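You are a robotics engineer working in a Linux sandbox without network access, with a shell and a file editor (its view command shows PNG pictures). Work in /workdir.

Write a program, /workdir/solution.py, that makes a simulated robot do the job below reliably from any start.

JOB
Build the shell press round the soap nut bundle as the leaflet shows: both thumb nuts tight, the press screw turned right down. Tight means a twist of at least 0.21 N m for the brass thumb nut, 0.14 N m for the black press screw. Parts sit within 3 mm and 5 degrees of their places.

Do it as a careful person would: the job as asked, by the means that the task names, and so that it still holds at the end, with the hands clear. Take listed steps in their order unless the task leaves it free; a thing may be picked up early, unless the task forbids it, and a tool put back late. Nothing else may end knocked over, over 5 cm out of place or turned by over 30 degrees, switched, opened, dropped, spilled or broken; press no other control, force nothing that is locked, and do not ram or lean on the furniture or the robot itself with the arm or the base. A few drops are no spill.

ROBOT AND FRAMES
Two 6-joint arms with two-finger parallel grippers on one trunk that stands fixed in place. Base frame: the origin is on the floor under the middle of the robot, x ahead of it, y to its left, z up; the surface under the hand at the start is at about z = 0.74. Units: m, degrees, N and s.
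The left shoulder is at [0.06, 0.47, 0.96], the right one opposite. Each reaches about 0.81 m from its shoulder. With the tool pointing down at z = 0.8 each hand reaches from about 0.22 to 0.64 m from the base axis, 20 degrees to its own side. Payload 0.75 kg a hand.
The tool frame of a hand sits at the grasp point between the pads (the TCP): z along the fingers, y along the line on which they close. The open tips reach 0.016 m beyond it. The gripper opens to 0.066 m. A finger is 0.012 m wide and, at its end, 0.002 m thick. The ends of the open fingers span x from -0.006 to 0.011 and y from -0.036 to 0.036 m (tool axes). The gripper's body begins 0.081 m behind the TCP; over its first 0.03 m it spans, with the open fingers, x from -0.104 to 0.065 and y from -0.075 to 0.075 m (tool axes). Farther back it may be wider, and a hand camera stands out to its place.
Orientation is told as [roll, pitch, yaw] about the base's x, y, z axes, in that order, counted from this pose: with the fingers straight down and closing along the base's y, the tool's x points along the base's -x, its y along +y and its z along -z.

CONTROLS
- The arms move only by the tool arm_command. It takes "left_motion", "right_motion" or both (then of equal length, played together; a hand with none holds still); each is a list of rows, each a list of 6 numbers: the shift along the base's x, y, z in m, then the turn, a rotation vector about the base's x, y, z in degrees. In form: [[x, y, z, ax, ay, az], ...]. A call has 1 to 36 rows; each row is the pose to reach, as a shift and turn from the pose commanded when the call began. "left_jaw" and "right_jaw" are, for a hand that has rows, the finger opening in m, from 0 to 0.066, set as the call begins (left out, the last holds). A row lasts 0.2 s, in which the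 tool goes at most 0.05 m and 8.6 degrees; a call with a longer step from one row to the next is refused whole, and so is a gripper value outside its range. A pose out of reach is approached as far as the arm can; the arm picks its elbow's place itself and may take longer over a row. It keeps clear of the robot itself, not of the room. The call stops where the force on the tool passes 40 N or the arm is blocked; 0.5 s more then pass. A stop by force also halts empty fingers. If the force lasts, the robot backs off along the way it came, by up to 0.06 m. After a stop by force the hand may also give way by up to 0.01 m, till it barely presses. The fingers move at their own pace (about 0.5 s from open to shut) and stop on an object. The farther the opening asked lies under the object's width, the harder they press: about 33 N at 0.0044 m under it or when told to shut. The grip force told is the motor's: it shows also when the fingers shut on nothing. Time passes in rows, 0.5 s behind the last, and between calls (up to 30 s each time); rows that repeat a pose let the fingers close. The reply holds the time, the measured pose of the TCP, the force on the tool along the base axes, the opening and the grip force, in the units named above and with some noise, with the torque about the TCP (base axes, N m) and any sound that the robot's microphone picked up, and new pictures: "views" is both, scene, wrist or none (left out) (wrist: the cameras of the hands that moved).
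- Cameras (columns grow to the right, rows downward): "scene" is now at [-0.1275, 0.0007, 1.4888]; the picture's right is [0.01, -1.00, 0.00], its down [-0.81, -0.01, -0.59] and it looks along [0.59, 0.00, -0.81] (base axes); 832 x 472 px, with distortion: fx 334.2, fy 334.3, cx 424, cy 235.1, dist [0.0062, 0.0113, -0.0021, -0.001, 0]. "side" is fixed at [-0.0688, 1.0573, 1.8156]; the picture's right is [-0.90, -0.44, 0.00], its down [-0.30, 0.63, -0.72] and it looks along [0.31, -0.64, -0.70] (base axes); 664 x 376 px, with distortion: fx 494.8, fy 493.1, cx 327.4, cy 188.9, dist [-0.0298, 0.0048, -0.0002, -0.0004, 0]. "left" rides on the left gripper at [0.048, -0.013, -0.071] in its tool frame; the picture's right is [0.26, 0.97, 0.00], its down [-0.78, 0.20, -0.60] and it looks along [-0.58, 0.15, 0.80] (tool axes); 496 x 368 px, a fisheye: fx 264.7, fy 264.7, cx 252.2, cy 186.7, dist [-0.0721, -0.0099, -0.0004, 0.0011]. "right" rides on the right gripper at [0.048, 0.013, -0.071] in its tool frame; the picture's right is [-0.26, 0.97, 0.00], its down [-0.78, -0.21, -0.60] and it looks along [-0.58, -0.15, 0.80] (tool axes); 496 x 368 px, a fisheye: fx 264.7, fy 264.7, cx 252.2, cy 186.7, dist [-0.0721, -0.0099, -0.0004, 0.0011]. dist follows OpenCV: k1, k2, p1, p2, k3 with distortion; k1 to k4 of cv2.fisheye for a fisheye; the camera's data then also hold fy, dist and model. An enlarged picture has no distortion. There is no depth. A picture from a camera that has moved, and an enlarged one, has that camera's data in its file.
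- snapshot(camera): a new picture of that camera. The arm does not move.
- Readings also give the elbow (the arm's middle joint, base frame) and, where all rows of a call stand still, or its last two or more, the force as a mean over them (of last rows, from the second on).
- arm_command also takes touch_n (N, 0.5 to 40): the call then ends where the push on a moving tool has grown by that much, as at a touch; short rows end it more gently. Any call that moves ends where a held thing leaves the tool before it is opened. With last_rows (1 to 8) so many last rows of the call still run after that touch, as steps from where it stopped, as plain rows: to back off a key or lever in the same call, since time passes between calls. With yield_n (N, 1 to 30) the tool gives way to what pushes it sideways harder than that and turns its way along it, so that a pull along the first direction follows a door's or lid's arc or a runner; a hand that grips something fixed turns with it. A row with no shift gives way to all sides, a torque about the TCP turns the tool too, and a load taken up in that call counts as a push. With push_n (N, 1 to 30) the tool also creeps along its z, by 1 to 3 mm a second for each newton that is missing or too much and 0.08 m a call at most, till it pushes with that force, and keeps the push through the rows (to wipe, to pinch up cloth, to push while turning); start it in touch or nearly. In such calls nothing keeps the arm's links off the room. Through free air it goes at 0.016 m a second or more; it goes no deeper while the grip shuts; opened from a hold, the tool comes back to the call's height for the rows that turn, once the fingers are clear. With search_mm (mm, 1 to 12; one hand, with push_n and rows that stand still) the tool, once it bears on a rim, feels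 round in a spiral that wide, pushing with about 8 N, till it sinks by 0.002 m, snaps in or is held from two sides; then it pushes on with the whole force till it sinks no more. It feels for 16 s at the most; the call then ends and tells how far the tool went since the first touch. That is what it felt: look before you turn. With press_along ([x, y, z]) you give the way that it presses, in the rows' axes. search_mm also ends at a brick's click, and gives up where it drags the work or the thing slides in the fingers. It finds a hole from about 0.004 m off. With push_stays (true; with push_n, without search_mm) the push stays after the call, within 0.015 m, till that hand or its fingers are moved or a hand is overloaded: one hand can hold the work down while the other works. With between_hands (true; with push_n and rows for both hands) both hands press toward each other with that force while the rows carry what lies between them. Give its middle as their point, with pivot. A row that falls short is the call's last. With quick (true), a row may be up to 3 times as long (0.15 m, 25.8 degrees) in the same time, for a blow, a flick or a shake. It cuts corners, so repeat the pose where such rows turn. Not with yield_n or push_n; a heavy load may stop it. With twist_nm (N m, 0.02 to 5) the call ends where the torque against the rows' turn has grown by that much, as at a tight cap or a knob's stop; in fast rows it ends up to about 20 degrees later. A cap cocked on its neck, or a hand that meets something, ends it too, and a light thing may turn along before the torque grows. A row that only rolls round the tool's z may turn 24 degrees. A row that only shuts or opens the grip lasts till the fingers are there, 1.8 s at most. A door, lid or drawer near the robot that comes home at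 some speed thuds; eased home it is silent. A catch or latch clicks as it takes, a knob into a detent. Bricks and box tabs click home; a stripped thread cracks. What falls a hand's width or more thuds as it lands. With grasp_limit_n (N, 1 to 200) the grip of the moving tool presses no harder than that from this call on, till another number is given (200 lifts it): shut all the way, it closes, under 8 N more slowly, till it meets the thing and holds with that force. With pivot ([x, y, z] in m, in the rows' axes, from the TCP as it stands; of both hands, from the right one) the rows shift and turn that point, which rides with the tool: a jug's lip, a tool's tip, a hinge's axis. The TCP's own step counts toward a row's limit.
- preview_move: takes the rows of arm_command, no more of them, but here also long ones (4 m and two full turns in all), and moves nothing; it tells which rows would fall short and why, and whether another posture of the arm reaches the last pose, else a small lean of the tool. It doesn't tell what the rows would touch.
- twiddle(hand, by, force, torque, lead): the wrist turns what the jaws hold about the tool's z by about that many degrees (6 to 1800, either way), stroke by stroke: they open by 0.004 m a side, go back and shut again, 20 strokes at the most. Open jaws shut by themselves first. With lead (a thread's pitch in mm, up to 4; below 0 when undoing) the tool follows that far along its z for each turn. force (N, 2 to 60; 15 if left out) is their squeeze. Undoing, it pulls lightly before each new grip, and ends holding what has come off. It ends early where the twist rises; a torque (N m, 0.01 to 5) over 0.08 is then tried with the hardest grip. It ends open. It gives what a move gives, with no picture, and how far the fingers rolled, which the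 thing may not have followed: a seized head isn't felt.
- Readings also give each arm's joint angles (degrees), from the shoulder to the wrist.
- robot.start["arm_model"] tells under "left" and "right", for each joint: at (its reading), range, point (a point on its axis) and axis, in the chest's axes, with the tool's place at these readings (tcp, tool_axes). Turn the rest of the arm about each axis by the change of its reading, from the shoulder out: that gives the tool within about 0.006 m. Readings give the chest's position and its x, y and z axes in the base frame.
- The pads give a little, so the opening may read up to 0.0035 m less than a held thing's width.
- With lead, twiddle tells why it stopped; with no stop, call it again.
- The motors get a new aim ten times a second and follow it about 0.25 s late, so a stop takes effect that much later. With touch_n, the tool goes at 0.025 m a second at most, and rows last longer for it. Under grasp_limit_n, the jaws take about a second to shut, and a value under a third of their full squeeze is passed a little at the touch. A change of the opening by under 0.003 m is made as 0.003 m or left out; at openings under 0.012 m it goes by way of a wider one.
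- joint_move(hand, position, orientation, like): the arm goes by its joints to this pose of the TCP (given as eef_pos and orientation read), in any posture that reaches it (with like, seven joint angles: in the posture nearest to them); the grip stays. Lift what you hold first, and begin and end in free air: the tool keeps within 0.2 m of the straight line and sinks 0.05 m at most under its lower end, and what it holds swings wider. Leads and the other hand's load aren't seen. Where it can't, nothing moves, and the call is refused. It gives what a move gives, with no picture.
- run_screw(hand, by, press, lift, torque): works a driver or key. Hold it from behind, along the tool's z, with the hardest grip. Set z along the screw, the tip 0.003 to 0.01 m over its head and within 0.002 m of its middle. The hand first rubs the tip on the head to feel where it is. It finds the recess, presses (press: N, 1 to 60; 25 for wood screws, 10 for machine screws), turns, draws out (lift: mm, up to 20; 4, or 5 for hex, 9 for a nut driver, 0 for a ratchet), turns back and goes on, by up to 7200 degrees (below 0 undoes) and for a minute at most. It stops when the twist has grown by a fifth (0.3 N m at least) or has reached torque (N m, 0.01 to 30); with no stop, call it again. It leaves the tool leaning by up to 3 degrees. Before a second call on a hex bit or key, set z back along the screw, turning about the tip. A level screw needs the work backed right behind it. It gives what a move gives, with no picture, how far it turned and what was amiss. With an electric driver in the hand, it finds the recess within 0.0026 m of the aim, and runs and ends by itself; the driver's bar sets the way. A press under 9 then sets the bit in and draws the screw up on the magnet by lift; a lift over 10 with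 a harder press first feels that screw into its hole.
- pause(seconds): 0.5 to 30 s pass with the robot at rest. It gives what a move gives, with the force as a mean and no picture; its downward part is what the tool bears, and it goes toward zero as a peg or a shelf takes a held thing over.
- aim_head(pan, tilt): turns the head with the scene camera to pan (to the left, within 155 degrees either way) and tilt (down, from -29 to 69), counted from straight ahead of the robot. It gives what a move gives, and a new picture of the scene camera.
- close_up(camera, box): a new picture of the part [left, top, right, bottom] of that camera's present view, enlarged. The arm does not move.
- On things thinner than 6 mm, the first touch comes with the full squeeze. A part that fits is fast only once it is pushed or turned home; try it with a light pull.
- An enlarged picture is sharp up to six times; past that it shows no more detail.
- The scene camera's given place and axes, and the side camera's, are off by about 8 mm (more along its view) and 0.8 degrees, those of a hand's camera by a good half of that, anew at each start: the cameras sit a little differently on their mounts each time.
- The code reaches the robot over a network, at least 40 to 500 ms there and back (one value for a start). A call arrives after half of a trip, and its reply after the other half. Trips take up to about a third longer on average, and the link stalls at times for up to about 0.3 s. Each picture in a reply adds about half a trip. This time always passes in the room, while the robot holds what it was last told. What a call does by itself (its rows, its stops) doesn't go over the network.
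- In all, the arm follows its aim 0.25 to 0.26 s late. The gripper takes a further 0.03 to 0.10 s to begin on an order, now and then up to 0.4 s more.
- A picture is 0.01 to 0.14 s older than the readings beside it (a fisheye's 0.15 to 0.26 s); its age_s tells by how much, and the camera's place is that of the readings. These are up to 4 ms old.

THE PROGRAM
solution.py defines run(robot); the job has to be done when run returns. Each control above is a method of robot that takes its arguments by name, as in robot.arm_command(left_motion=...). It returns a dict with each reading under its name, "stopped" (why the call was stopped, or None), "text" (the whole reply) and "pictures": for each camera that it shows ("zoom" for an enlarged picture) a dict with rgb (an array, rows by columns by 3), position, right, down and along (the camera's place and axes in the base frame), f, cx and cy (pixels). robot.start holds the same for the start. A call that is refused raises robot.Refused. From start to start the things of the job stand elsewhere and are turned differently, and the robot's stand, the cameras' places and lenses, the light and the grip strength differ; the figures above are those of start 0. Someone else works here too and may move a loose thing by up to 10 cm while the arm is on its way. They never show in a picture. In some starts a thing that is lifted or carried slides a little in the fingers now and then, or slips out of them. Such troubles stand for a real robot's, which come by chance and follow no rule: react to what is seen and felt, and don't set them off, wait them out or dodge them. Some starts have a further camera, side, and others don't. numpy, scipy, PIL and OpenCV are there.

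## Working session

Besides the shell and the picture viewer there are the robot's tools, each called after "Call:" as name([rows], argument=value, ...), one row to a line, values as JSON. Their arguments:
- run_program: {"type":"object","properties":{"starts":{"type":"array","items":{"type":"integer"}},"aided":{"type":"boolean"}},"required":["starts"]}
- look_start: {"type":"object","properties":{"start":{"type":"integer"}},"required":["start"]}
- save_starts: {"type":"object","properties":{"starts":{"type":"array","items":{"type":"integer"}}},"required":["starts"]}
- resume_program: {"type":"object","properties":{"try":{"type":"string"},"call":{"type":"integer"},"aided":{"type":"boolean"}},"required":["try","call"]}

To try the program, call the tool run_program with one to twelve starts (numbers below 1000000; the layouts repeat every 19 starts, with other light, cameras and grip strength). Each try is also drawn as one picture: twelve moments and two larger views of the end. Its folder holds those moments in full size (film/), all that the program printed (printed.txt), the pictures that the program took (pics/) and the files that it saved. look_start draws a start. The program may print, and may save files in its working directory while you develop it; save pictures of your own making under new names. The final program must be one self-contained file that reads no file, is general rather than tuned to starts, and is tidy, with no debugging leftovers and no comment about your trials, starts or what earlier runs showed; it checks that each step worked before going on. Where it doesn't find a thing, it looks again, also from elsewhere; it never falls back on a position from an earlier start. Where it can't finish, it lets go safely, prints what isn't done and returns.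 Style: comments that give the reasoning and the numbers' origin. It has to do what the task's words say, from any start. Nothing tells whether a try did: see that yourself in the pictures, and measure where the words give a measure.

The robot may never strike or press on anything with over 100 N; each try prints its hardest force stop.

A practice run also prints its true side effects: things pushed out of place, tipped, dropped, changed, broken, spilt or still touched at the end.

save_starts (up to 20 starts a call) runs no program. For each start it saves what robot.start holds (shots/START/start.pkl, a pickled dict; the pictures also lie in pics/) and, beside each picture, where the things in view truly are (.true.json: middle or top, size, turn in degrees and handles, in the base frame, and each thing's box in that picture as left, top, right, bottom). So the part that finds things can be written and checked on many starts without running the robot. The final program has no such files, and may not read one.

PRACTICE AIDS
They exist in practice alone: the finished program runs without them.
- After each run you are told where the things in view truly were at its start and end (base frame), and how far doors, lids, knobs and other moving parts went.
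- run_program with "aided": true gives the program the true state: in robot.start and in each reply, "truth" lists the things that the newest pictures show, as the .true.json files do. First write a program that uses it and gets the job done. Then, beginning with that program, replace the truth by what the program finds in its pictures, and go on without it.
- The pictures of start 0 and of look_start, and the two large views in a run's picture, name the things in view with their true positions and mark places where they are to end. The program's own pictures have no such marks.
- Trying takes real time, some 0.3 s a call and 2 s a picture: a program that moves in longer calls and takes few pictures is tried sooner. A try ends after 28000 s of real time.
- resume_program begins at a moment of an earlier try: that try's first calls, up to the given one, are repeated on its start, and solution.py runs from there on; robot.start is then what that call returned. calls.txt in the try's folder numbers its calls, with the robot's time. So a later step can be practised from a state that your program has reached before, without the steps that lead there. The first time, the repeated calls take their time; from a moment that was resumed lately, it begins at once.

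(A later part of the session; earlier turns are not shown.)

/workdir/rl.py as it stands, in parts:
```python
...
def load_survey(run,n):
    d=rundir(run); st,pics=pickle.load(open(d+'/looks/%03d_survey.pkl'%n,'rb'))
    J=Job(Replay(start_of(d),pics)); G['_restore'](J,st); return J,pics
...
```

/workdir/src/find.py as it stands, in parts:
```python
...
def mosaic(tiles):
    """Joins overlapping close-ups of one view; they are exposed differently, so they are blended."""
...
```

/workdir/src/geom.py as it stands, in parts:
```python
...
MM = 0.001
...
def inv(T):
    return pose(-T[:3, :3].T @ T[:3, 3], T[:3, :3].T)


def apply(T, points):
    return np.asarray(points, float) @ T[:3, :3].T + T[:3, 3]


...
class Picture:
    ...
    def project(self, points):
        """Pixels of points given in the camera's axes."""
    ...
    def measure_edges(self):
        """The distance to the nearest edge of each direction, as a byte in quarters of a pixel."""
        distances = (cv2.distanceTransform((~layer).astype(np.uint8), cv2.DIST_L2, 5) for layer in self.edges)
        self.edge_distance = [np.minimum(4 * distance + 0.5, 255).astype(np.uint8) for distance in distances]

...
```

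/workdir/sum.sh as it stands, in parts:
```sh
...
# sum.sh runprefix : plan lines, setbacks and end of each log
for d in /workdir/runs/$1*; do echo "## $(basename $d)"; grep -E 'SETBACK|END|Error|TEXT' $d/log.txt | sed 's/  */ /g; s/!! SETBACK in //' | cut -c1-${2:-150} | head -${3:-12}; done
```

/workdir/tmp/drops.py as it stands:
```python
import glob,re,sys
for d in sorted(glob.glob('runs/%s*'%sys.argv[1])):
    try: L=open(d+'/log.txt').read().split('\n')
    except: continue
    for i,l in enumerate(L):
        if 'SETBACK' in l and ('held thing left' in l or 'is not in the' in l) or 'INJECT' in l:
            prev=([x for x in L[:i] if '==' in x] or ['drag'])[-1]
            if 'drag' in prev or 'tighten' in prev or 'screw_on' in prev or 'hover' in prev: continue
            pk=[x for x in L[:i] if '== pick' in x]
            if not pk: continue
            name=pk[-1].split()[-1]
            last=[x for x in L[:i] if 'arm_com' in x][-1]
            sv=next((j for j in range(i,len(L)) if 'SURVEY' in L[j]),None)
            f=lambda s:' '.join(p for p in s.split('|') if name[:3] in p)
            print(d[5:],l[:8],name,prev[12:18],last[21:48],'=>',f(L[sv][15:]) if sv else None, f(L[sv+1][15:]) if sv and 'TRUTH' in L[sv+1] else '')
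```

```bash
cd /workdir && python3 tmp/drops.py 041 | sed 's/  */ /g' | cut -c1-210; grep -H "GAVE UP\|Error\|END" runs/041_*/log.txt | cut -c6-150
```

```text
041_start39 196 394 sieve insert l [383.6 37.8 921.9] o0.0 => sie[437.1 87.4 748. ] t0.0 sie[438 72 756] y-128 t0 
041_start39 476 941 screw insert r [491.1 -93.3 998.2] o0.0 => scr MISSING TRUE[ 555 -170 763] y-97 t65 scr[ 555 -170 763] y-97 t65
041_start40 112 204 cup set_do l [489.3 57.8 882.3] o0.0 => cup[264. -41.6 754.9] t26.5 cup[531 77 770] y-94 t0 
041_start40 281 503 ram insert l [263.8 -38.5 896.2] o0.0 => ram[263.1 -38.8 833.9] t1.8 ram[253 -43 849] y-146 t0 
041_start40 340 607 nut insert r [337.8 -2.4 951.9] o0.0 => nut[397.3 -43.7 747.9] t0.0 nut[ 551.7 -320.5 747.7] t0.0 nut[387 -48 755] y-69 t0 nut[ 542 -324 755] y159 t0 
041_start40 362 647 nut insert r [311.6 12.4 953.5] o0.0 => nut[264.4 81. 739.7] t0.0 nut[ 551.6 -320.4 747.8] t0.0 nut nut 
041_start41 186 355 sieve insert l [262.2 -40.7 836.6] o0.0 => sie[264.7 -45.3 795.4] t11.4 sie[273 -52 806] y5 t11 
041_start41 244 466 basket insert l [260.9 -38.9 875. ] o0.0 => bas[255.8 -41. 800.7] t6.2 bas[271 -50 828] y39 t0 
041_start41 286 548 bundle insert l [261.1 -42.3 886.2] o0.0 => bun[261.9 -41.6 803.6] t1.1 bun[272 -50 819] y-47 t0 
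041_start41 364 701 nut insert r [273.6 24.1 932.2] o0.0 => nut[678.4 97.7 740. ] t0.0 nut[ 497.9 -290.6 747.9] t0.0 nut[689 86 747] y-10 t0 nut[ 507 -301 755] y38 t0 
041_start42 62 114 cup set_do r [ 478.8 -117.7 845.6] o0 => cup[267.4 -42. 753.7] t23.9 cup[509 -93 770] y-115 t0 
041_start42 94 183 cup pick l l [257.8 -36.2 777.5] o0.0 => cup[266.8 -39.8 754. ] t23.5 cup[509 -93 770] y-115 t0 
041_start42 124 245 cup pick l l [258. -38.1 777.6] o0.0 => cup[ 517.8 -111.2 747.3] t0.0 cup[509 -93 770] y-115 t0 
041_start42 184 345 sieve insert l [265.6 -42.3 826.3] o0.0 => sie[264.3 -43.2 792.3] t0.3 sie[254 -29 802] y-120 t0 
041_start42 214 392 basket insert l [265. -42. 866.] o47.2 F[ => bas[ 244.6 496.1 1003.4] t8.2 bas[ 229 510 1012] y-8 t6 
041_start42 224 410 basket set_do l [ 438.4 330. 1004.5] o0 => bas MISSING TRUE[200 171 764] y-1 t90 bas[200 171 764] y-1 t90 
041_start42 296 675 bridge insert r [296.8 -41.4 919.2] o0.0 => bri[365.5 -41.2 749.1] t1.0 y91.3 bri[357 -26 755] y92 t0 
041_start42 374 826 nut insert r [ 414. -197.5 954.3] o0 => nut[ 463.8 -256.4 747.8] t0.0 nut[ 457 -239 755] y104 t0 
041_start43 62 120 cup set_do l [628.6 185.9 903.4] o0.0 => cup[260.9 -24.9 752.5] t23.1 cup[644 163 770] y-6 t0 
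041_start43 94 190 cup pick r r [253.3 -32.2 780.2] o0.0 => cup[640.1 182.8 747.2] t0.7 cup[644 163 770] y-6 t0 
041_start43 171 320 sieve insert l [276.5 -18.1 828.4] o3.8 => sie MISSING TRUE[174 -49 748] y-140 t0 sie[174 -49 748] y-140 t0 
041_start43 302 751 bridge insert r [292.9 -20.4 926. ] o0.0 => bri[360.8 -32. 740.3] t1.4 y91.4 bri[363 -46 747] y-90 t0 
041_start44 105 204 cup set_do r [ 442.4 -110.4 827.5] o0 => cup[263.9 -43.4 755.5] t27.0 cup[ 442 -105 770] y119 t0 
041_start44 146 302 cup pick l l [263. -39.4 781.2] o0.0 => cup[ 434.9 -101. 747.4] t0.0 cup[ 442 -105 770] y119 t0 
041_start44 198 402 sieve insert l [242.2 -27.7 826.1] o0.0 => sie[243.4 -29.3 793. ] t0.5 sie[250 -35 802] y-98 t0 
041_start44 348 682 nut insert r [ 383. -138. 956.3] o0 => nut[ 440.9 -183.7 748. ] t0.0 nut[ 449 -187 755] y50 t0 
041_start44 392 765 screw insert r [359.3 -61.2 991.2] o0.0 => scr[401. -83.9 748.2] t0.0 y31.6 scr[408 -88 773] y-88 t0
041_start45 212 416 sieve insert l [379.5 16.2 985.7] o0.0 => sie[437.8 59.3 747.7] t0.0 sie[438 56 756] y120 t0 
041_start45 275 533 basket insert l [263.8 -39. 868.1] o0.0 => bas[267.5 -37.7 803.2] t0.3 bas[267 -41 828] y84 t0 
041_start45 305 593 bundle insert l [526. 266.3 920.4] o0.0 => bun[544.4 267.7 766.3] t86.1 bun[540 250 767] y-178 t85 
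041_start45 376 741 ram insert l [409.6 246.5 888.9] o0.0 => ram[407.5 246.2 747.9] t0.0 ram[408 243 763] y-17 t0 
041_start45 431 848 bridge insert r [350.2 -67.3 956.5] o0.0 => bri[ 400.3 -120.2 747.6] t0.0 y90.7 bri[ 400 -123 755] y-89 t0 
041_start45 449 884 bridge pick r r [ 399. -117. 798.7] o0 => bri[ 396.6 -123.2 747.9] t0.0 y90.3 bri[ 397 -127 755] y-90 t0 
041_start45 522 1027 nut insert r [ 267.5 -103.4 916. ] o2 => nut[ 266.9 -104.8 887.9] t0.9 nut[ 267 -108 895] y150 t0 
041_start45 524 1031 nut recove r [ 267.6 -104.7 934. ] o0 => nut[ 266.9 -104.8 887.9] t0.9 nut[ 267 -108 895] y150 t0 
041_start46 178 346 cup set_do l [431.9 64. 788.5] o58.0 => cup[ 239.3 498.1 1009.9] t22.1 cup[ 235 497 1033] y-41 t21 
041_start46 302 566 basket insert l [384.1 54.9 888.3] o0.0 => bas[427.5 111.8 748. ] t0.0 bas[418 112 772] y-103 t0 
041_start46 346 646 bundle insert l [563.5 228.6 883. ] o0.0 => bun[568.4 226.8 747.8] t0.0 bun[557 228 763] y59 t0 
041_start46 571 1079 nut insert r [ 260.1 -100.6 934.1] o0 => nut[399.3 -32.9 747.8] t0.0 nut[395 -33 755] y56 t180 
041_start46 678 1306 screw insert r [ 594.6 -218.9 957.9] o0 => scr MISSING TRUE[ 582 -221 763] y-77 t65 scr[ 582 -221 763] y-77 t65
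041_start48 185 334 sieve set_do l [433.7 -40. 772.2] o57.8 => sie[ 248.2 498.1 1029.1] t15.0 sie[ 246 499 1038] y-22 t16 
041_start48 252 453 basket insert l [267.3 -37.3 864.3] o47.0 => bas[ 244.5 496.7 1005.4] t8.2 bas[ 243 498 1018] y-49 t8 
041_start48 310 551 bundle insert l [387.1 157.1 880.7] o0.0 => bun[387.2 159.2 747.7] t0.0 bun[382 160 763] y-97 t0 
041_start48 358 632 ram insert l [266. -39.6 929. ] o0.0 => ram[356.1 -9.7 768.9] t176.6 ram[350 -8 755] y-109 t180 
041_start48 378 687 ram pick r r [362.8 -13.2 757.3] o37.3 => ram[355.7 -9.3 769. ] t176.7 ram[349 -8 755] y-108 t180 
041_start48 398 740 ram pick l l [361.9 -6.1 756.5] o37.3 => ram[356. -10.6 769. ] t176.1 ram[350 -9 755] y-109 t180 
041_start48 417 791 ram pick l l [362.1 -5.7 755.3] o37.0 => ram[357.9 -12.2 768.4] t176.9 ram[351 -11 755] y-109 t180 
041_start48 443 853 bridge insert r [ 395.9 -232. 874. ] o0 => bri[ 389.6 -233.7 741.9] t12.0 y74.5 bri[ 377 -231 754] y76 t12 
041_start49 156 336 cup insert l [264.2 -31.7 958.9] o0.0 => cup[568.6 77. 747.3] t0.0 cup[567 72 770] y-92 t0 
041_start49 289 590 bundle insert l [310.1 -17.3 925.6] o0.0 => bun[299.2 27.2 765.2] t108.8 bun[315 29 755] y-68 t180 
041_start49 397 844 ram insert l [250.4 -47.2 890.7] o0.0 => ram[250.6 -46.8 832.7] t0.7 ram[249 -49 849] y-101 t0 
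041_start49 454 959 nut insert r [236.5 17.8 950. ] o0.0 => nut[407.6 5.6 747.8] t0.0 nut[ 555.5 -150.1 747.9] t0.0 nut[410 2 755] y116 t180 nut[ 553 -155 755] y48 t0 
041_start49 531 1128 nut insert r [ 543.7 -156.6 943.1] o0 => nut[ 546.4 -154.6 747.9] t0.0 nut[ 544 -160 755] y58 t0 
041_start49 554 1170 nut pick r r [ 548.4 -152.6 804.8] o0 => nut[ 547.6 -153.9 747.9] t0.0 nut[ 545 -159 755] y60 t0 
041_start49 603 1264 screw insert r [ 429.8 -103.2 996.2] o0 => scr[ 490.7 -144.9 748.1] t0.0 y32.7 scr[ 489 -150 773] y-88 t0
041_start50 118 232 cup set_do l [471.5 -31.7 819.6] o0.0 => cup[262.2 -40. 752.9] t22.2 cup[531 -5 770] y175 t0 
041_start50 241 458 basket insert r [523.5 -78.9 911.1] o0.0 => bas[265.1 -40.1 801.6] t23.9 bas[ 574 -118 772] y-105 t0 
041_start50 370 692 bridge insert r [ 445. -344.2 952. ] o0 => bri[ 440.6 -367.3 749.3] t5.8 y125.8 bri[ 442 -383 754] y125 t5 
041_start50 431 804 nut insert r [ 577.6 -301.7 951.2] o0 => nut[ 590.9 -326.9 748. ] t0.0 nut[ 546.5 -224.1 747.9] t0.0 nut[ 591 -343 755] y95 t0 nut[ 548 -239 755] y73 t0 
041_start50 503 932 screw insert r [265.3 -37. 982.2] o0.0 => scr MISSING TRUE[335 -96 755] y5 t65 scr[335 -96 755] y5 t65
041_start51 190 351 sieve insert l [559.9 167.7 864.1] o0.0 => sie[599.2 229.1 747.9] t0.0 sie[590 242 756] y-91 t0 
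041_start51 239 436 basket insert l [264.3 -39. 864.9] o47.2 => bas[ 247.6 497.9 1002. ] t0.9 bas[ 237 507 1014] y-49 t1 
041_start51 297 540 bundle insert l [324.3 -7. 928.5] o0.0 => bun[353.4 47.8 759.2] t93.2 bun[332 64 759] y-123 t95 
041_start51 421 784 nut insert r [275.7 31.9 954. ] o0.0 => nut MISSING TRUE[352 28 747] y-105 t180 nut[ 491.4 -173.4 747.9] t0.0 nut[352 28 747] y-105 t180 nut[ 486 -160 755] y-53 t0 
041_start51 527 1018 nut insert r [ 495. -173.7 876.7] o0 => nut[ 490.8 -174.9 747.9] t0.0 nut[ 485 -162 755] y-53 t0 
041_start39/log.txt:549 1257 GAVE UP screw no arm can bring the screw to its place
041_start39/log.txt:562 1278 END fitted 8 real 2050 s cpu 401
041_start40/log.txt:388  690 GAVE UP nut no arm can bring the nut to its place
041_start40/log.txt:420  746 END fitted 7 real 1212 s cpu 153
041_start41/log.txt:400  752 GAVE UP nut no arm can bring the nut to its place
041_start41/log.txt:433  814 END fitted 7 real 1248 s cpu 138
041_start42/log.txt:272  602 GAVE UP basket no arm can bring the basket to its place
041_start42/log.txt:411  898 END fitted 5 real 1586 s cpu 356
041_start43/log.txt:279  689 GAVE UP sieve the sieve is not where it was
041_start43/log.txt:323  762 GAVE UP bridge no arm can bring the bridge to its place
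041_start43/log.txt:327  762 END fitted 1 real 1647 s cpu 444
041_start44/log.txt:433  834 END fitted 9 real 1292 s cpu 141
041_start45/log.txt:567 1106 END fitted 9 real 1681 s cpu 196
041_start46/log.txt:796 1743 GAVE UP screw the screw is not where it was
041_start46/log.txt:809 1756 END fitted 8 real 2666 s cpu 510
041_start48/log.txt:427  803 GAVE UP ram no arm can bring the ram to its place
041_start48/log.txt:561 1044 END fitted 7 real 1686 s cpu 242
041_start49/log.txt:641 1329 END fitted 9 real 1901 s cpu 246
041_start50/log.txt:593 1261 GAVE UP screw the screw is nowhere in sight
041_start50/log.txt:606 1280 END fitted 8 real 2041 s cpu 394
041_start51/log.txt:590 1122 END fitted 9 real 1731 s cpu 209
```

```bash
cd /workdir && cat lg.sh; for s in 39 40 41 42 43; do echo "## $s"; grep "SETBACK\|PLAN\|FROM\|GAVE" runs/041_start$s/log.txt | sed 's/  */ /g' | cut -c1-150 | awk '/SETBACK/{f=1} f'; done | head -150
```

```text
#!/bin/sh
# lg.sh runprefix [from] [to] [width]
d=$(ls -d /workdir/runs/$1* | head -1)
sed 's/  */ /g; s/\[ /[/g; s/^ //; s/arm_com //' $d/log.txt | awk -v a=${2:-0} -v b=${3:-99999} '($1+0>=a && $1+0<=b) || $1 !~ /^[0-9]+$/' | cut -c1-${4:-230}
## 39
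196 394 !! SETBACK in send : a move ended early: the held thing left the tool (injected)
205 406 PLAN sieve left lean 8 skew 0 None
208 418 !! SETBACK in look : the sieve is not where it was
217 432 PLAN sieve left lean 15 skew 0 (array([434.8, 86.4, 748. ]), 0)
238 478 PLAN sieve left lean 8 skew 0 None
261 520 PLAN basket left lean 0 skew 0 None
290 571 PLAN bundle left lean 8 skew 0 None
322 632 PLAN ram left lean 0 skew 0 None
347 680 PLAN bridge right lean -8 skew 18 (array([433.9, 52. , 759.2]), 12)
377 746 PLAN bridge left lean 8 skew 0 None
404 802 PLAN nut right lean 8 skew 0 None
434 859 PLAN nut right lean 0 skew 0 None
462 911 PLAN screw right lean 15 skew 0 None
476 941 !! SETBACK in send : a move ended early: the held thing left the tool (injected)
489 952 !! SETBACK in plan : no arm can bring the screw to its place
500 1044 FROM scr MISSING TRUE[ 555 -170 763] y-97 t65
504 1060 FROM scr MISSING TRUE[ 555 -170 763] y-97 t65
508 1077 FROM scr MISSING TRUE[ 555 -170 763] y-97 t65
512 1095 FROM scr MISSING TRUE[ 555 -170 763] y-97 t65
516 1110 FROM scr[690.3 258.2 802.2] t143.3 y-73.0 TRUE[ 555 -170 763] y-97 t65
516 1110 PLAN screw left lean 105 skew 0 (array([423.7, 35.9, 753.2]), 66)
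520 1129 !! SETBACK in look : the screw is not where it was
534 1146 !! SETBACK in plan : no arm can bring the screw to its place
545 1240 FROM scr MISSING TRUE[ 555 -170 763] y-97 t65
549 1257 FROM scr[ 693.5 -123.6 760.6] t88.9 y-5.3 TRUE[ 555 -170 763] y-97 t65
549 1257 !! SETBACK in plan : no arm can bring the screw to its place
549 1257 GAVE UP screw no arm can bring the screw to its place
## 40
112 204 !! SETBACK in send : a move ended early: stopped in row 9 (left hand): the held thing left the tool; the commanded pose is now the measured on
125 223 !! SETBACK in look : the cup is not where it was
125 223 PLAN cup right lean 15 skew 0 (array([469.8, -96.3, 748. ]), 0)
129 240 PLAN cup right lean -22 skew 0 (array([469.8, -96.3, 748. ]), 0)
132 251 !! SETBACK in look : the cup is not where it was
142 267 PLAN cup left lean 8 skew 0 (array([294.8, 183.7, 740. ]), 0)
162 305 PLAN cup left lean 0 skew 0 None
185 340 PLAN sieve left lean 8 skew 0 None
215 390 PLAN basket left lean 0 skew 0 None
239 427 PLAN bundle left lean 0 skew 0 None
265 473 PLAN ram left lean 0 skew 0 None
281 503 !! SETBACK in send : a move ended early: the held thing left the tool (injected)
294 523 PLAN bridge right lean -8 skew 0 None
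328 582 PLAN nut right lean 0 skew 0 None
340 607 !! SETBACK in send : a move ended early: the held thing left the tool (injected)
350 619 PLAN nut right lean 0 skew 0 None
362 647 !! SETBACK in send : a move ended early: stopped in row 12 (right hand): the held thing left the tool; the commanded pose is now the measured 
372 660 PLAN nut left lean -22 skew 0 None
375 673 !! SETBACK in plan : no arm can bring the nut to its place
384 690 !! SETBACK in plan : no arm can bring the nut to its place
388 690 !! SETBACK in plan : no arm can bring the nut to its place
388 690 GAVE UP nut no arm can bring the nut to its place
392 690 PLAN nut right lean 0 skew 0 None
## 41
 34 68 !! SETBACK in send : a move ended early: stopped in row 6 (left hand): the held thing left the tool; the commanded pose is now the measured one
 43 83 !! SETBACK in survey : the frame is not in sight
126 232 PLAN cup right lean 38 skew 0 (array([434.8, -89.3, 748. ]), 0)
148 277 PLAN cup right lean 0 skew 0 None
171 318 PLAN sieve left lean 8 skew 0 None
186 355 !! SETBACK in send : a move ended early: the held thing left the tool (injected)
200 377 PLAN sieve right lean 8 skew 0 None
227 427 PLAN basket left lean 15 skew 0 None
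244 466 !! SETBACK in send : a move ended early: the held thing left the tool (injected)
257 487 PLAN bundle left lean 0 skew 0 None
261 501 !! SETBACK in look : the bundle is not where it was
270 514 PLAN bundle left lean 0 skew 0 None
286 548 !! SETBACK in send : a move ended early: the held thing left the tool (injected)
299 569 PLAN ram left lean 0 skew 0 None
323 615 PLAN bridge right lean 0 skew 0 None
349 669 PLAN nut right lean 8 skew 0 None
364 701 !! SETBACK in send : a move ended early: the held thing left the tool (injected)
374 714 PLAN nut left lean 45 skew 0 (array([399.6, 50.8, 748. ]), 0)
382 739 !! SETBACK in send : a move ended early: left hand out of reach, approached as far as the arm can
392 752 !! SETBACK in plan : no arm can bring the nut to its place
396 752 !! SETBACK in plan : no arm can bring the nut to its place
400 752 !! SETBACK in plan : no arm can bring the nut to its place
400 752 GAVE UP nut no arm can bring the nut to its place
404 752 PLAN nut right lean 0 skew 0 None
## 42
 62 114 !! SETBACK in send : a move ended early: the held thing left the tool (injected)
 76 134 !! SETBACK in look : the cup is not where it was
 76 134 PLAN cup right lean 15 skew 0 (array([ 434.8, -142.6, 748. ]), 0)
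 80 150 PLAN cup left lean 0 skew 0 None
 94 183 !! SETBACK in pick : the cup is not in the left hand
108 203 !! SETBACK in look : the cup is not where it was
108 203 PLAN cup right lean -58 skew 0 (array([438.6, -79.2, 758.1]), 20)
111 218 PLAN cup left lean 0 skew 0 None
124 245 !! SETBACK in pick : the cup is not in the left hand
134 257 PLAN cup right lean 0 skew 0 None
165 309 PLAN sieve left lean 8 skew 0 None
184 345 !! SETBACK in send : a move ended early: the held thing left the tool (injected)
198 366 PLAN basket left lean 8 skew 0 None
214 392 !! SETBACK in send : a move ended early: the held thing left the tool (injected)
224 410 !! SETBACK in send : a move ended early: stopped in row 13 (left hand): the held thing left the tool; the commanded pose is now the measured o
240 467 FROM bas[212.9 182.5 763.5] t88.2 TRUE[200 171 764] y-1 t90
240 467 !! SETBACK in plan : no arm can bring the basket to its place
256 530 FROM bas[205.3 183. 764.4] t88.9 TRUE[200 171 764] y-1 t90
256 530 !! SETBACK in plan : no arm can bring the basket to its place
272 602 FROM bas[212.7 182.8 763.6] t89.1 TRUE[200 171 764] y-1 t90
272 602 !! SETBACK in plan : no arm can bring the basket to its place
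272 602 GAVE UP basket no arm can bring the basket to its place
281 623 PLAN bridge right lean 0 skew 0 None
296 675 !! SETBACK in send : a move ended early: the held thing left the tool (injected)
305 685 PLAN bridge right lean 0 skew 0 None
332 755 PLAN nut right lean 0 skew 0 None
360 799 PLAN nut right lean 0 skew 0 None
374 826 !! SETBACK in send : a move ended early: the held thing left the tool (injected)
383 836 PLAN nut right lean 0 skew 0 None
## 43
 62 120 !! SETBACK in send : a move ended early: the held thing left the tool (injected)
 76 142 !! SETBACK in look : the cup is not where it was
 76 142 PLAN cup left lean 15 skew 0 (array([434.8, 102.8, 748. ]), 0)
 80 159 PLAN cup right lean 0 skew 0 None
 94 190 !! SETBACK in pick : the cup is not in the right hand
104 202 PLAN cup left lean -22 skew 0 (array([294.8, 172.8, 740. ]), 0)
128 251 PLAN cup left lean 0 skew 0 None
153 288 PLAN sieve left lean 8 skew 0 None
171 320 !! SETBACK in send : a move ended early: the held thing left the tool (injected)
188 367 FROM sie[ 526.3 -232.7 765. ] t43.2 TRUE[174 -49 748] y-140 t0
188 367 PLAN sieve right lean 30 skew 0 (array([434.8, 67.8, 748. ]), 0)
192 388 !! SETBACK in look : the sieve is not where it was
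208 447 FROM sie[258.8 -24.5 792.7] t9.5 TRUE[174 -49 748] y-140 t0
213 458 !! SETBACK in look : the sieve is not where it was
213 458 PLAN sieve left lean 0 skew 0 None
219 475 PLAN sieve right lean 120 skew 0 (array([434.8, 25.3, 773.6]), 70)
225 495 !! SETBACK in look : the sieve is not where it was
241 550 FROM sie[258.9 -24.6 792.8] t9.3 TRUE[174 -49 748] y-140 t0
246 561 !! SETBACK in look : the sieve is not where it was
246 561 PLAN sieve left lean 0 skew 0 None
252 578 PLAN sieve right lean 120 skew 0 (array([434.8, 25.3, 773.6]), 70)
258 601 !! SETBACK in look : the sieve is not where it was
275 664 FROM sie[ 530.5 -245.2 764.6] t42.7 TRUE[174 -49 748] y-140 t0
275 664 PLAN sieve right lean 30 skew 0 (array([434.8, 67.8, 748. ]), 0)
279 689 !! SETBACK in look : the sieve is not where it was
279 689 GAVE UP sieve the sieve is not where it was
288 701 PLAN bridge right lean 0 skew 0 None
302 751 !! SETBACK in send : a move ended early: the held thing left the tool (injected)
311 762 !! SETBACK in plan : no arm can bring the bridge to its place
315 762 !! SETBACK in plan : no arm can bring the bridge to its place
319 762 !! SETBACK in plan : no arm can bring the bridge to its place
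323 762 !! SETBACK in plan : no arm can bring the bridge to its place
323 762 GAVE UP bridge no arm can bring the bridge to its place
```

```bash
cd /workdir && sed -i 's/np.minimum(4 \* distance + 0.5, 255).astype(np.uint8)/(4 * np.minimum(distance, 63) + 0.5).astype(np.uint8)/' src/geom.py && export OMP_NUM_THREADS=1; export PYTHONPATH=/workdir:$PYTHONPATH; ls runs/041_start{39,46,50}/looks | grep -v jpg | grep "survey\|from" | tr '\n' ' '; cat > tmp/t52.py <<'EOF'
# crops of a logged survey round true places: args run:n:x:y:z ...
from rl import *
ims=[]
for a in sys.argv[1:]:
    run,n,*xyz=a.split(':'); J,pics=load_survey(run,int(n)); P=mosaic(pics[-4:])
    px=P.project(apply(inv(J.eyes.head_pose),np.array(xyz,float)*MM)).astype(int)
    im=((P.tone**2-400)/255).clip(0,255)[...,::-1].astype(np.uint8)
    im=cv2.copyMakeBorder(im,200,200,200,200,cv2.BORDER_CONSTANT); h=110
    ims.append(cv2.resize(im[px[1]+200-h:px[1]+200+h,px[0]+200-h:px[0]+200+h],None,fx=1.6,fy=1.6,interpolation=cv2.INTER_CUBIC))
while len(ims)%4: ims.append(ims[0]*0)
cv2.imwrite('tmp/m.png',np.vstack([np.hstack(ims[i:i+4]) for i in range(0,len(ims),4)]))
EOF
grep -H "SURVEY" runs/041_start{39,46,50,43,42,48,40,51}/log.txt | grep "MISSING\|t176\|264.4" | sed 's/  */ /g' | cut -c6-120
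```

```text
011_survey.pkl 041_survey.pkl 070_survey.pkl 100_survey.pkl 129_survey.pkl 205_survey.pkl 217_survey.pkl 377_survey.pkl 485_survey.pkl 489_survey.pkl 493_survey.pkl 497_survey.pkl 500_from.pkl 504_from.pkl 508_from.pkl 512_from.pkl 516_from.pkl 530_survey.pkl 534_survey.pkl 538_survey.pkl 542_survey.pkl 545_from.pkl 549_from.pkl 558_survey.pkl 562_survey.pkl 011_survey.pkl 042_survey.pkl 071_survey.pkl 103_survey.pkl 130_survey.pkl 160_survey.pkl 187_survey.pkl 289_survey.pkl 311_survey.pkl 355_survey.pkl 496_survey.pkl 580_survey.pkl 614_survey.pkl 687_survey.pkl 691_survey.pkl 694_from.pkl 698_from.pkl 702_from.pkl 706_from.pkl 710_from.pkl 714_from.pkl 726_survey.pkl 730_survey.pkl 733_from.pkl 737_from.pkl 746_survey.pkl 750_survey.pkl 753_from.pkl 757_from.pkl 766_survey.pkl 770_survey.pkl 773_from.pkl 777_from.pkl 781_from.pkl 785_from.pkl 789_from.pkl 793_from.pkl 805_survey.pkl 809_survey.pkl 011_survey.pkl 043_survey.pkl 074_survey.pkl 104_survey.pkl 128_survey.pkl 146_survey.pkl 251_survey.pkl 271_survey.pkl 379_survey.pkl 440_survey.pkl 512_survey.pkl 520_survey.pkl 524_survey.pkl 527_from.pkl 531_from.pkl 535_from.pkl 539_from.pkl 558_survey.pkl 562_survey.pkl 565_from.pkl 569_from.pkl 573_from.pkl 577_from.pkl 581_from.pkl 585_from.pkl 589_from.pkl 593_from.pkl 606_survey.pkl 041_start39/log.txt:485 952 SURVEY fra[264.3 -35.5 739.4] t0.0 y85.5 | scr MISSING TRUE[ 555 -170 763] y-97 t65
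041_start39/log.txt:493 952 SURVEY fra[264.3 -35.5 739.4] t0.0 y85.5 | scr MISSING TRUE[ 555 -170 763] y-97 t65
041_start39/log.txt:497 952 SURVEY fra[264.3 -35.5 739.4] t0.0 y85.5 | scr MISSING TRUE[ 555 -170 763] y-97 t65
041_start39/log.txt:530 1146 SURVEY fra[264.3 -35.5 739.4] t0.0 y85.5 | scr MISSING TRUE[ 555 -170 763] y-97 t65
041_start39/log.txt:538 1146 SURVEY fra[264.3 -35.5 739.4] t0.0 y85.5 | scr MISSING TRUE[ 555 -170 763] y-97 t65
041_start39/log.txt:542 1146 SURVEY fra[264.3 -35.5 739.4] t0.0 y85.5 | scr MISSING TRUE[ 555 -170 763] y-97 t65
041_start39/log.txt:558 1278 SURVEY fra[264.3 -35.5 739.4] t0.0 y85.4 | scr MISSING TRUE[ 555 -170 763] y-97 t65
041_start39/log.txt:562 1278 SURVEY fra[264.3 -35.5 739.4] t0.0 y85.4 | scr MISSING TRUE[ 555 -170 763] y-97 t65
041_start46/log.txt:687 1317 SURVEY fra[262.9 -37.6 739.4] t0.0 y86.8 | scr MISSING TRUE[ 582 -221 763] y-77 t65
041_start46/log.txt:691 1317 SURVEY fra[263. -37.6 739.3] t0.0 y86.7 | scr MISSING TRUE[ 582 -221 763] y-77 t65
041_start46/log.txt:726 1458 SURVEY fra[262.9 -37.6 739.4] t0.0 y86.7 | scr MISSING TRUE[ 582 -221 763] y-77 t65
041_start46/log.txt:730 1458 SURVEY fra[262.2 -37.5 739.6] t1.1 y86.5 | scr MISSING TRUE[ 582 -221 763] y-77 t65
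041_start46/log.txt:746 1534 SURVEY fra[262.2 -37.5 739.6] t1.1 y86.5 | scr MISSING TRUE[ 582 -221 763] y-77 t65
041_start46/log.txt:750 1534 SURVEY fra[262.2 -37.5 739.6] t1.1 y86.5 | scr MISSING TRUE[ 582 -221 763] y-77 t65
041_start46/log.txt:766 1612 SURVEY fra[262.2 -37.5 739.6] t1.1 y86.5 | scr MISSING TRUE[ 582 -221 763] y-77 t65
041_start46/log.txt:770 1612 SURVEY fra[262.2 -37.5 739.6] t1.1 y86.5 | scr MISSING TRUE[ 582 -221 763] y-77 t65
041_start46/log.txt:805 1756 SURVEY fra[263. -37.6 739.6] t0.0 y86.5 | scr MISSING TRUE[ 582 -221 763] y-77 t65
041_start46/log.txt:809 1756 SURVEY fra[263. -37.6 739.5] t0.0 y86.6 | scr MISSING TRUE[ 582 -221 763] y-77 t65
041_start50/log.txt:512 943 SURVEY fra[267.7 -41.1 738.8] t0.0 y-89.1 | scr MISSING TRUE[335 -96 755] y5 t65
041_start50/log.txt:520 943 SURVEY fra[266.3 -41.1 740.4] t1.8 y-88.8 | scr MISSING TRUE[335 -96 755] y5 t65
041_start50/log.txt:524 943 SURVEY fra[267.7 -41.1 738.8] t0.0 y-89.1 | scr MISSING TRUE[335 -96 755] y5 t65
041_start50/log.txt:558 1101 SURVEY fra[267.6 -41.1 738.8] t0.0 y-89.1 | scr MISSING TRUE[335 -96 755] y5 t65
041_start50/log.txt:562 1101 SURVEY fra[267.6 -41.1 738.9] t0.0 y-89.2 | scr MISSING TRUE[335 -96 755] y5 t65
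041_start50/log.txt:606 1280 SURVEY fra[267.7 -41.1 738.8] t0.0 y-89.1 | scr MISSING TRUE[335 -96 755] y5 t65
041_start43/log.txt:181 332 SURVEY fra[261.3 -25.8 739.1] t0.0 y89.7 | sie MISSING TRUE[174 -49 748] y-140 t0 | bas
041_start43/log.txt:185 332 SURVEY fra[261.4 -25.8 739.1] t0.0 y89.7 | sie MISSING TRUE[174 -49 748] y-140 t0 | bas
041_start43/log.txt:201 400 SURVEY fra[261.4 -25.8 739.1] t0.0 y89.7 | sie MISSING TRUE[174 -49 748] y-140 t0 | bas
041_start43/log.txt:205 400 SURVEY fra[261.4 -25.8 739.1] t0.0 y89.7 | sie MISSING TRUE[174 -49 748] y-140 t0 | bas
041_start43/log.txt:234 506 SURVEY fra[261.4 -25.8 739.1] t0.0 y89.7 | sie MISSING TRUE[174 -49 748] y-140 t0 | bas
041_start43/log.txt:238 506 SURVEY fra[261.4 -25.8 739.1] t0.0 y89.6 | sie MISSING TRUE[174 -49 748] y-140 t0 | bas
041_start43/log.txt:268 613 SURVEY fra[261.4 -25.8 739.1] t0.0 y89.7 | sie MISSING TRUE[174 -49 748] y-140 t0 | bas
041_start43/log.txt:272 613 SURVEY fra[261.4 -25.8 739.1] t0.0 y89.7 | sie MISSING TRUE[174 -49 748] y-140 t0 | bas
041_start43/log.txt:288 701 SURVEY fra[261.4 -25.8 739.1] t0.0 y89.6 | sie MISSING TRUE[174 -49 748] y-140 t0 | bas
041_start43/log.txt:311 762 SURVEY fra[261.4 -25.8 739.1] t0.0 y89.7 | sie MISSING TRUE[174 -49 748] y-140 t0 | bas
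041_start43/log.txt:315 762 SURVEY fra[261.4 -25.8 739.1] t0.0 y89.7 | sie MISSING TRUE[174 -49 748] y-140 t0 | bas
041_start43/log.txt:319 762 SURVEY fra[261.4 -25.8 739.1] t0.0 y89.6 | sie MISSING TRUE[174 -49 748] y-140 t0 | bas
041_start43/log.txt:323 762 SURVEY fra[261.4 -25.8 739.1] t0.0 y89.6 | sie MISSING TRUE[174 -49 748] y-140 t0 | bas
041_start43/log.txt:327 762 SURVEY fra[261.4 -25.8 739.1] t0.0 y89.7 | sie MISSING TRUE[174 -49 748] y-140 t0 | bas
041_start42/log.txt:233 419 SURVEY fra[264.3 -42.2 739.6] t0.0 y90.2 | bas MISSING TRUE[200 171 764] y-1 t90 | bun[
041_start42/log.txt:237 419 SURVEY fra[264.3 -42.2 739.6] t0.0 y90.2 | bas MISSING TRUE[200 171 764] y-1 t90 | bun[
041_start42/log.txt:249 485 SURVEY fra[264.3 -42.2 739.7] t0.0 y90.1 | bas MISSING TRUE[200 171 764] y-1 t90 | bun[
041_start42/log.txt:253 485 SURVEY fra[264.3 -42.2 739.7] t0.0 y90.1 | bas MISSING TRUE[200 171 764] y-1 t90 | bun[
041_start42/log.txt:265 548 SURVEY fra[264.3 -42.2 739.7] t0.0 y90.2 | bas MISSING TRUE[200 171 764] y-1 t90 | bun[
041_start42/log.txt:269 548 SURVEY fra[264.3 -42.2 739.7] t0.0 y90.2 | bas MISSING TRUE[200 171 764] y-1 t90 | bun[
041_start42/log.txt:281 623 SURVEY fra[264.3 -42.2 739.7] t0.0 y90.2 | bas MISSING TRUE[200 171 764] y-1 t90 | bun[
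041_start42/log.txt:305 685 SURVEY fra[264.3 -42.2 739.7] t0.0 y90.2 | bas MISSING TRUE[200 171 764] y-1 t90 | bun[
041_start42/log.txt:383 836 SURVEY fra[264.2 -42.2 739.8] t0.0 y90.1 | bas MISSING TRUE[200 171 764] y-1 t90 | bun[
041_start42/log.txt:411 898 SURVEY fra[264.3 -42.2 739.9] t0.0 y90.2 | bas MISSING TRUE[200 171 764] y-1 t90 | bun[
041_start48/log.txt:368 645 SURVEY fra[266. -37.2 739.6] t0.0 y93.2 | ram[356.1 -9.7 768.9] t176.6 | bri[ 394.1 -23
041_start48/log.txt:388 700 SURVEY fra[266. -37.2 739.6] t0.0 y93.2 | ram[355.7 -9.3 769. ] t176.7 | bri[ 394. -231
041_start48/log.txt:408 752 SURVEY fra[266. -37.2 739.6] t0.0 y93.2 | ram[356. -10.6 769. ] t176.1 | bri[ 394. -231
041_start48/log.txt:427 803 SURVEY fra[266. -37.2 739.6] t0.0 y93.2 | ram[357.9 -12.2 768.4] t176.9 | bri[ 394.2 -2
041_start48/log.txt:431 803 SURVEY fra[266. -37.2 739.6] t0.0 y93.2 | ram[358.3 -12.3 767.8] t176.9 | bri[ 394.2 -2
041_start48/log.txt:452 863 SURVEY fra[266. -37.2 739.6] t0.0 y93.2 | ram[358.7 -12.3 767.2] t176.9 | bri[ 389.6 -2
041_start40/log.txt:372 660 SURVEY fra[262.7 -38.8 739.9] t0.0 y86.5 | nut[264.4 81. 739.7] t0.0 | nut[ 551.6 -320.
041_start51/log.txt:431 796 SURVEY fra[263.7 -39.1 739.9] t0.0 y86.6 | nut MISSING TRUE[352 28 747] y-105 t180 | nu
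041_start51/log.txt:435 796 SURVEY fra[263.7 -39.1 739.8] t0.0 y86.6 | nut MISSING TRUE[352 28 747] y-105 t180 | nu
```

```bash
cd /workdir && export OMP_NUM_THREADS=1; export PYTHONPATH=/workdir:$PYTHONPATH; python3 tmp/t52.py 041_start39:485:555:-170:763 041_start46:687:582:-221:763 041_start50:512:335:-96:755 041_start43:181:174:-49:748 041_start42:233:200:171:764 041_start51:431:352:28:747 041_start43:311:363:-46:747 041_start40:372:264:81:747; python3 - <<'EOF'
from rl import *
J,pics=load_survey('041_start43',181); P=mosaic(pics[-4:]); im=((P.tone**2-400)/255).clip(0,255)[...,::-1].astype(np.uint8)
cv2.imwrite('/workdir/tmp/full.png',cv2.resize(im,None,fx=0.6,fy=0.6,interpolation=cv2.INTER_AREA))
EOF
```

```text
(no output)
```

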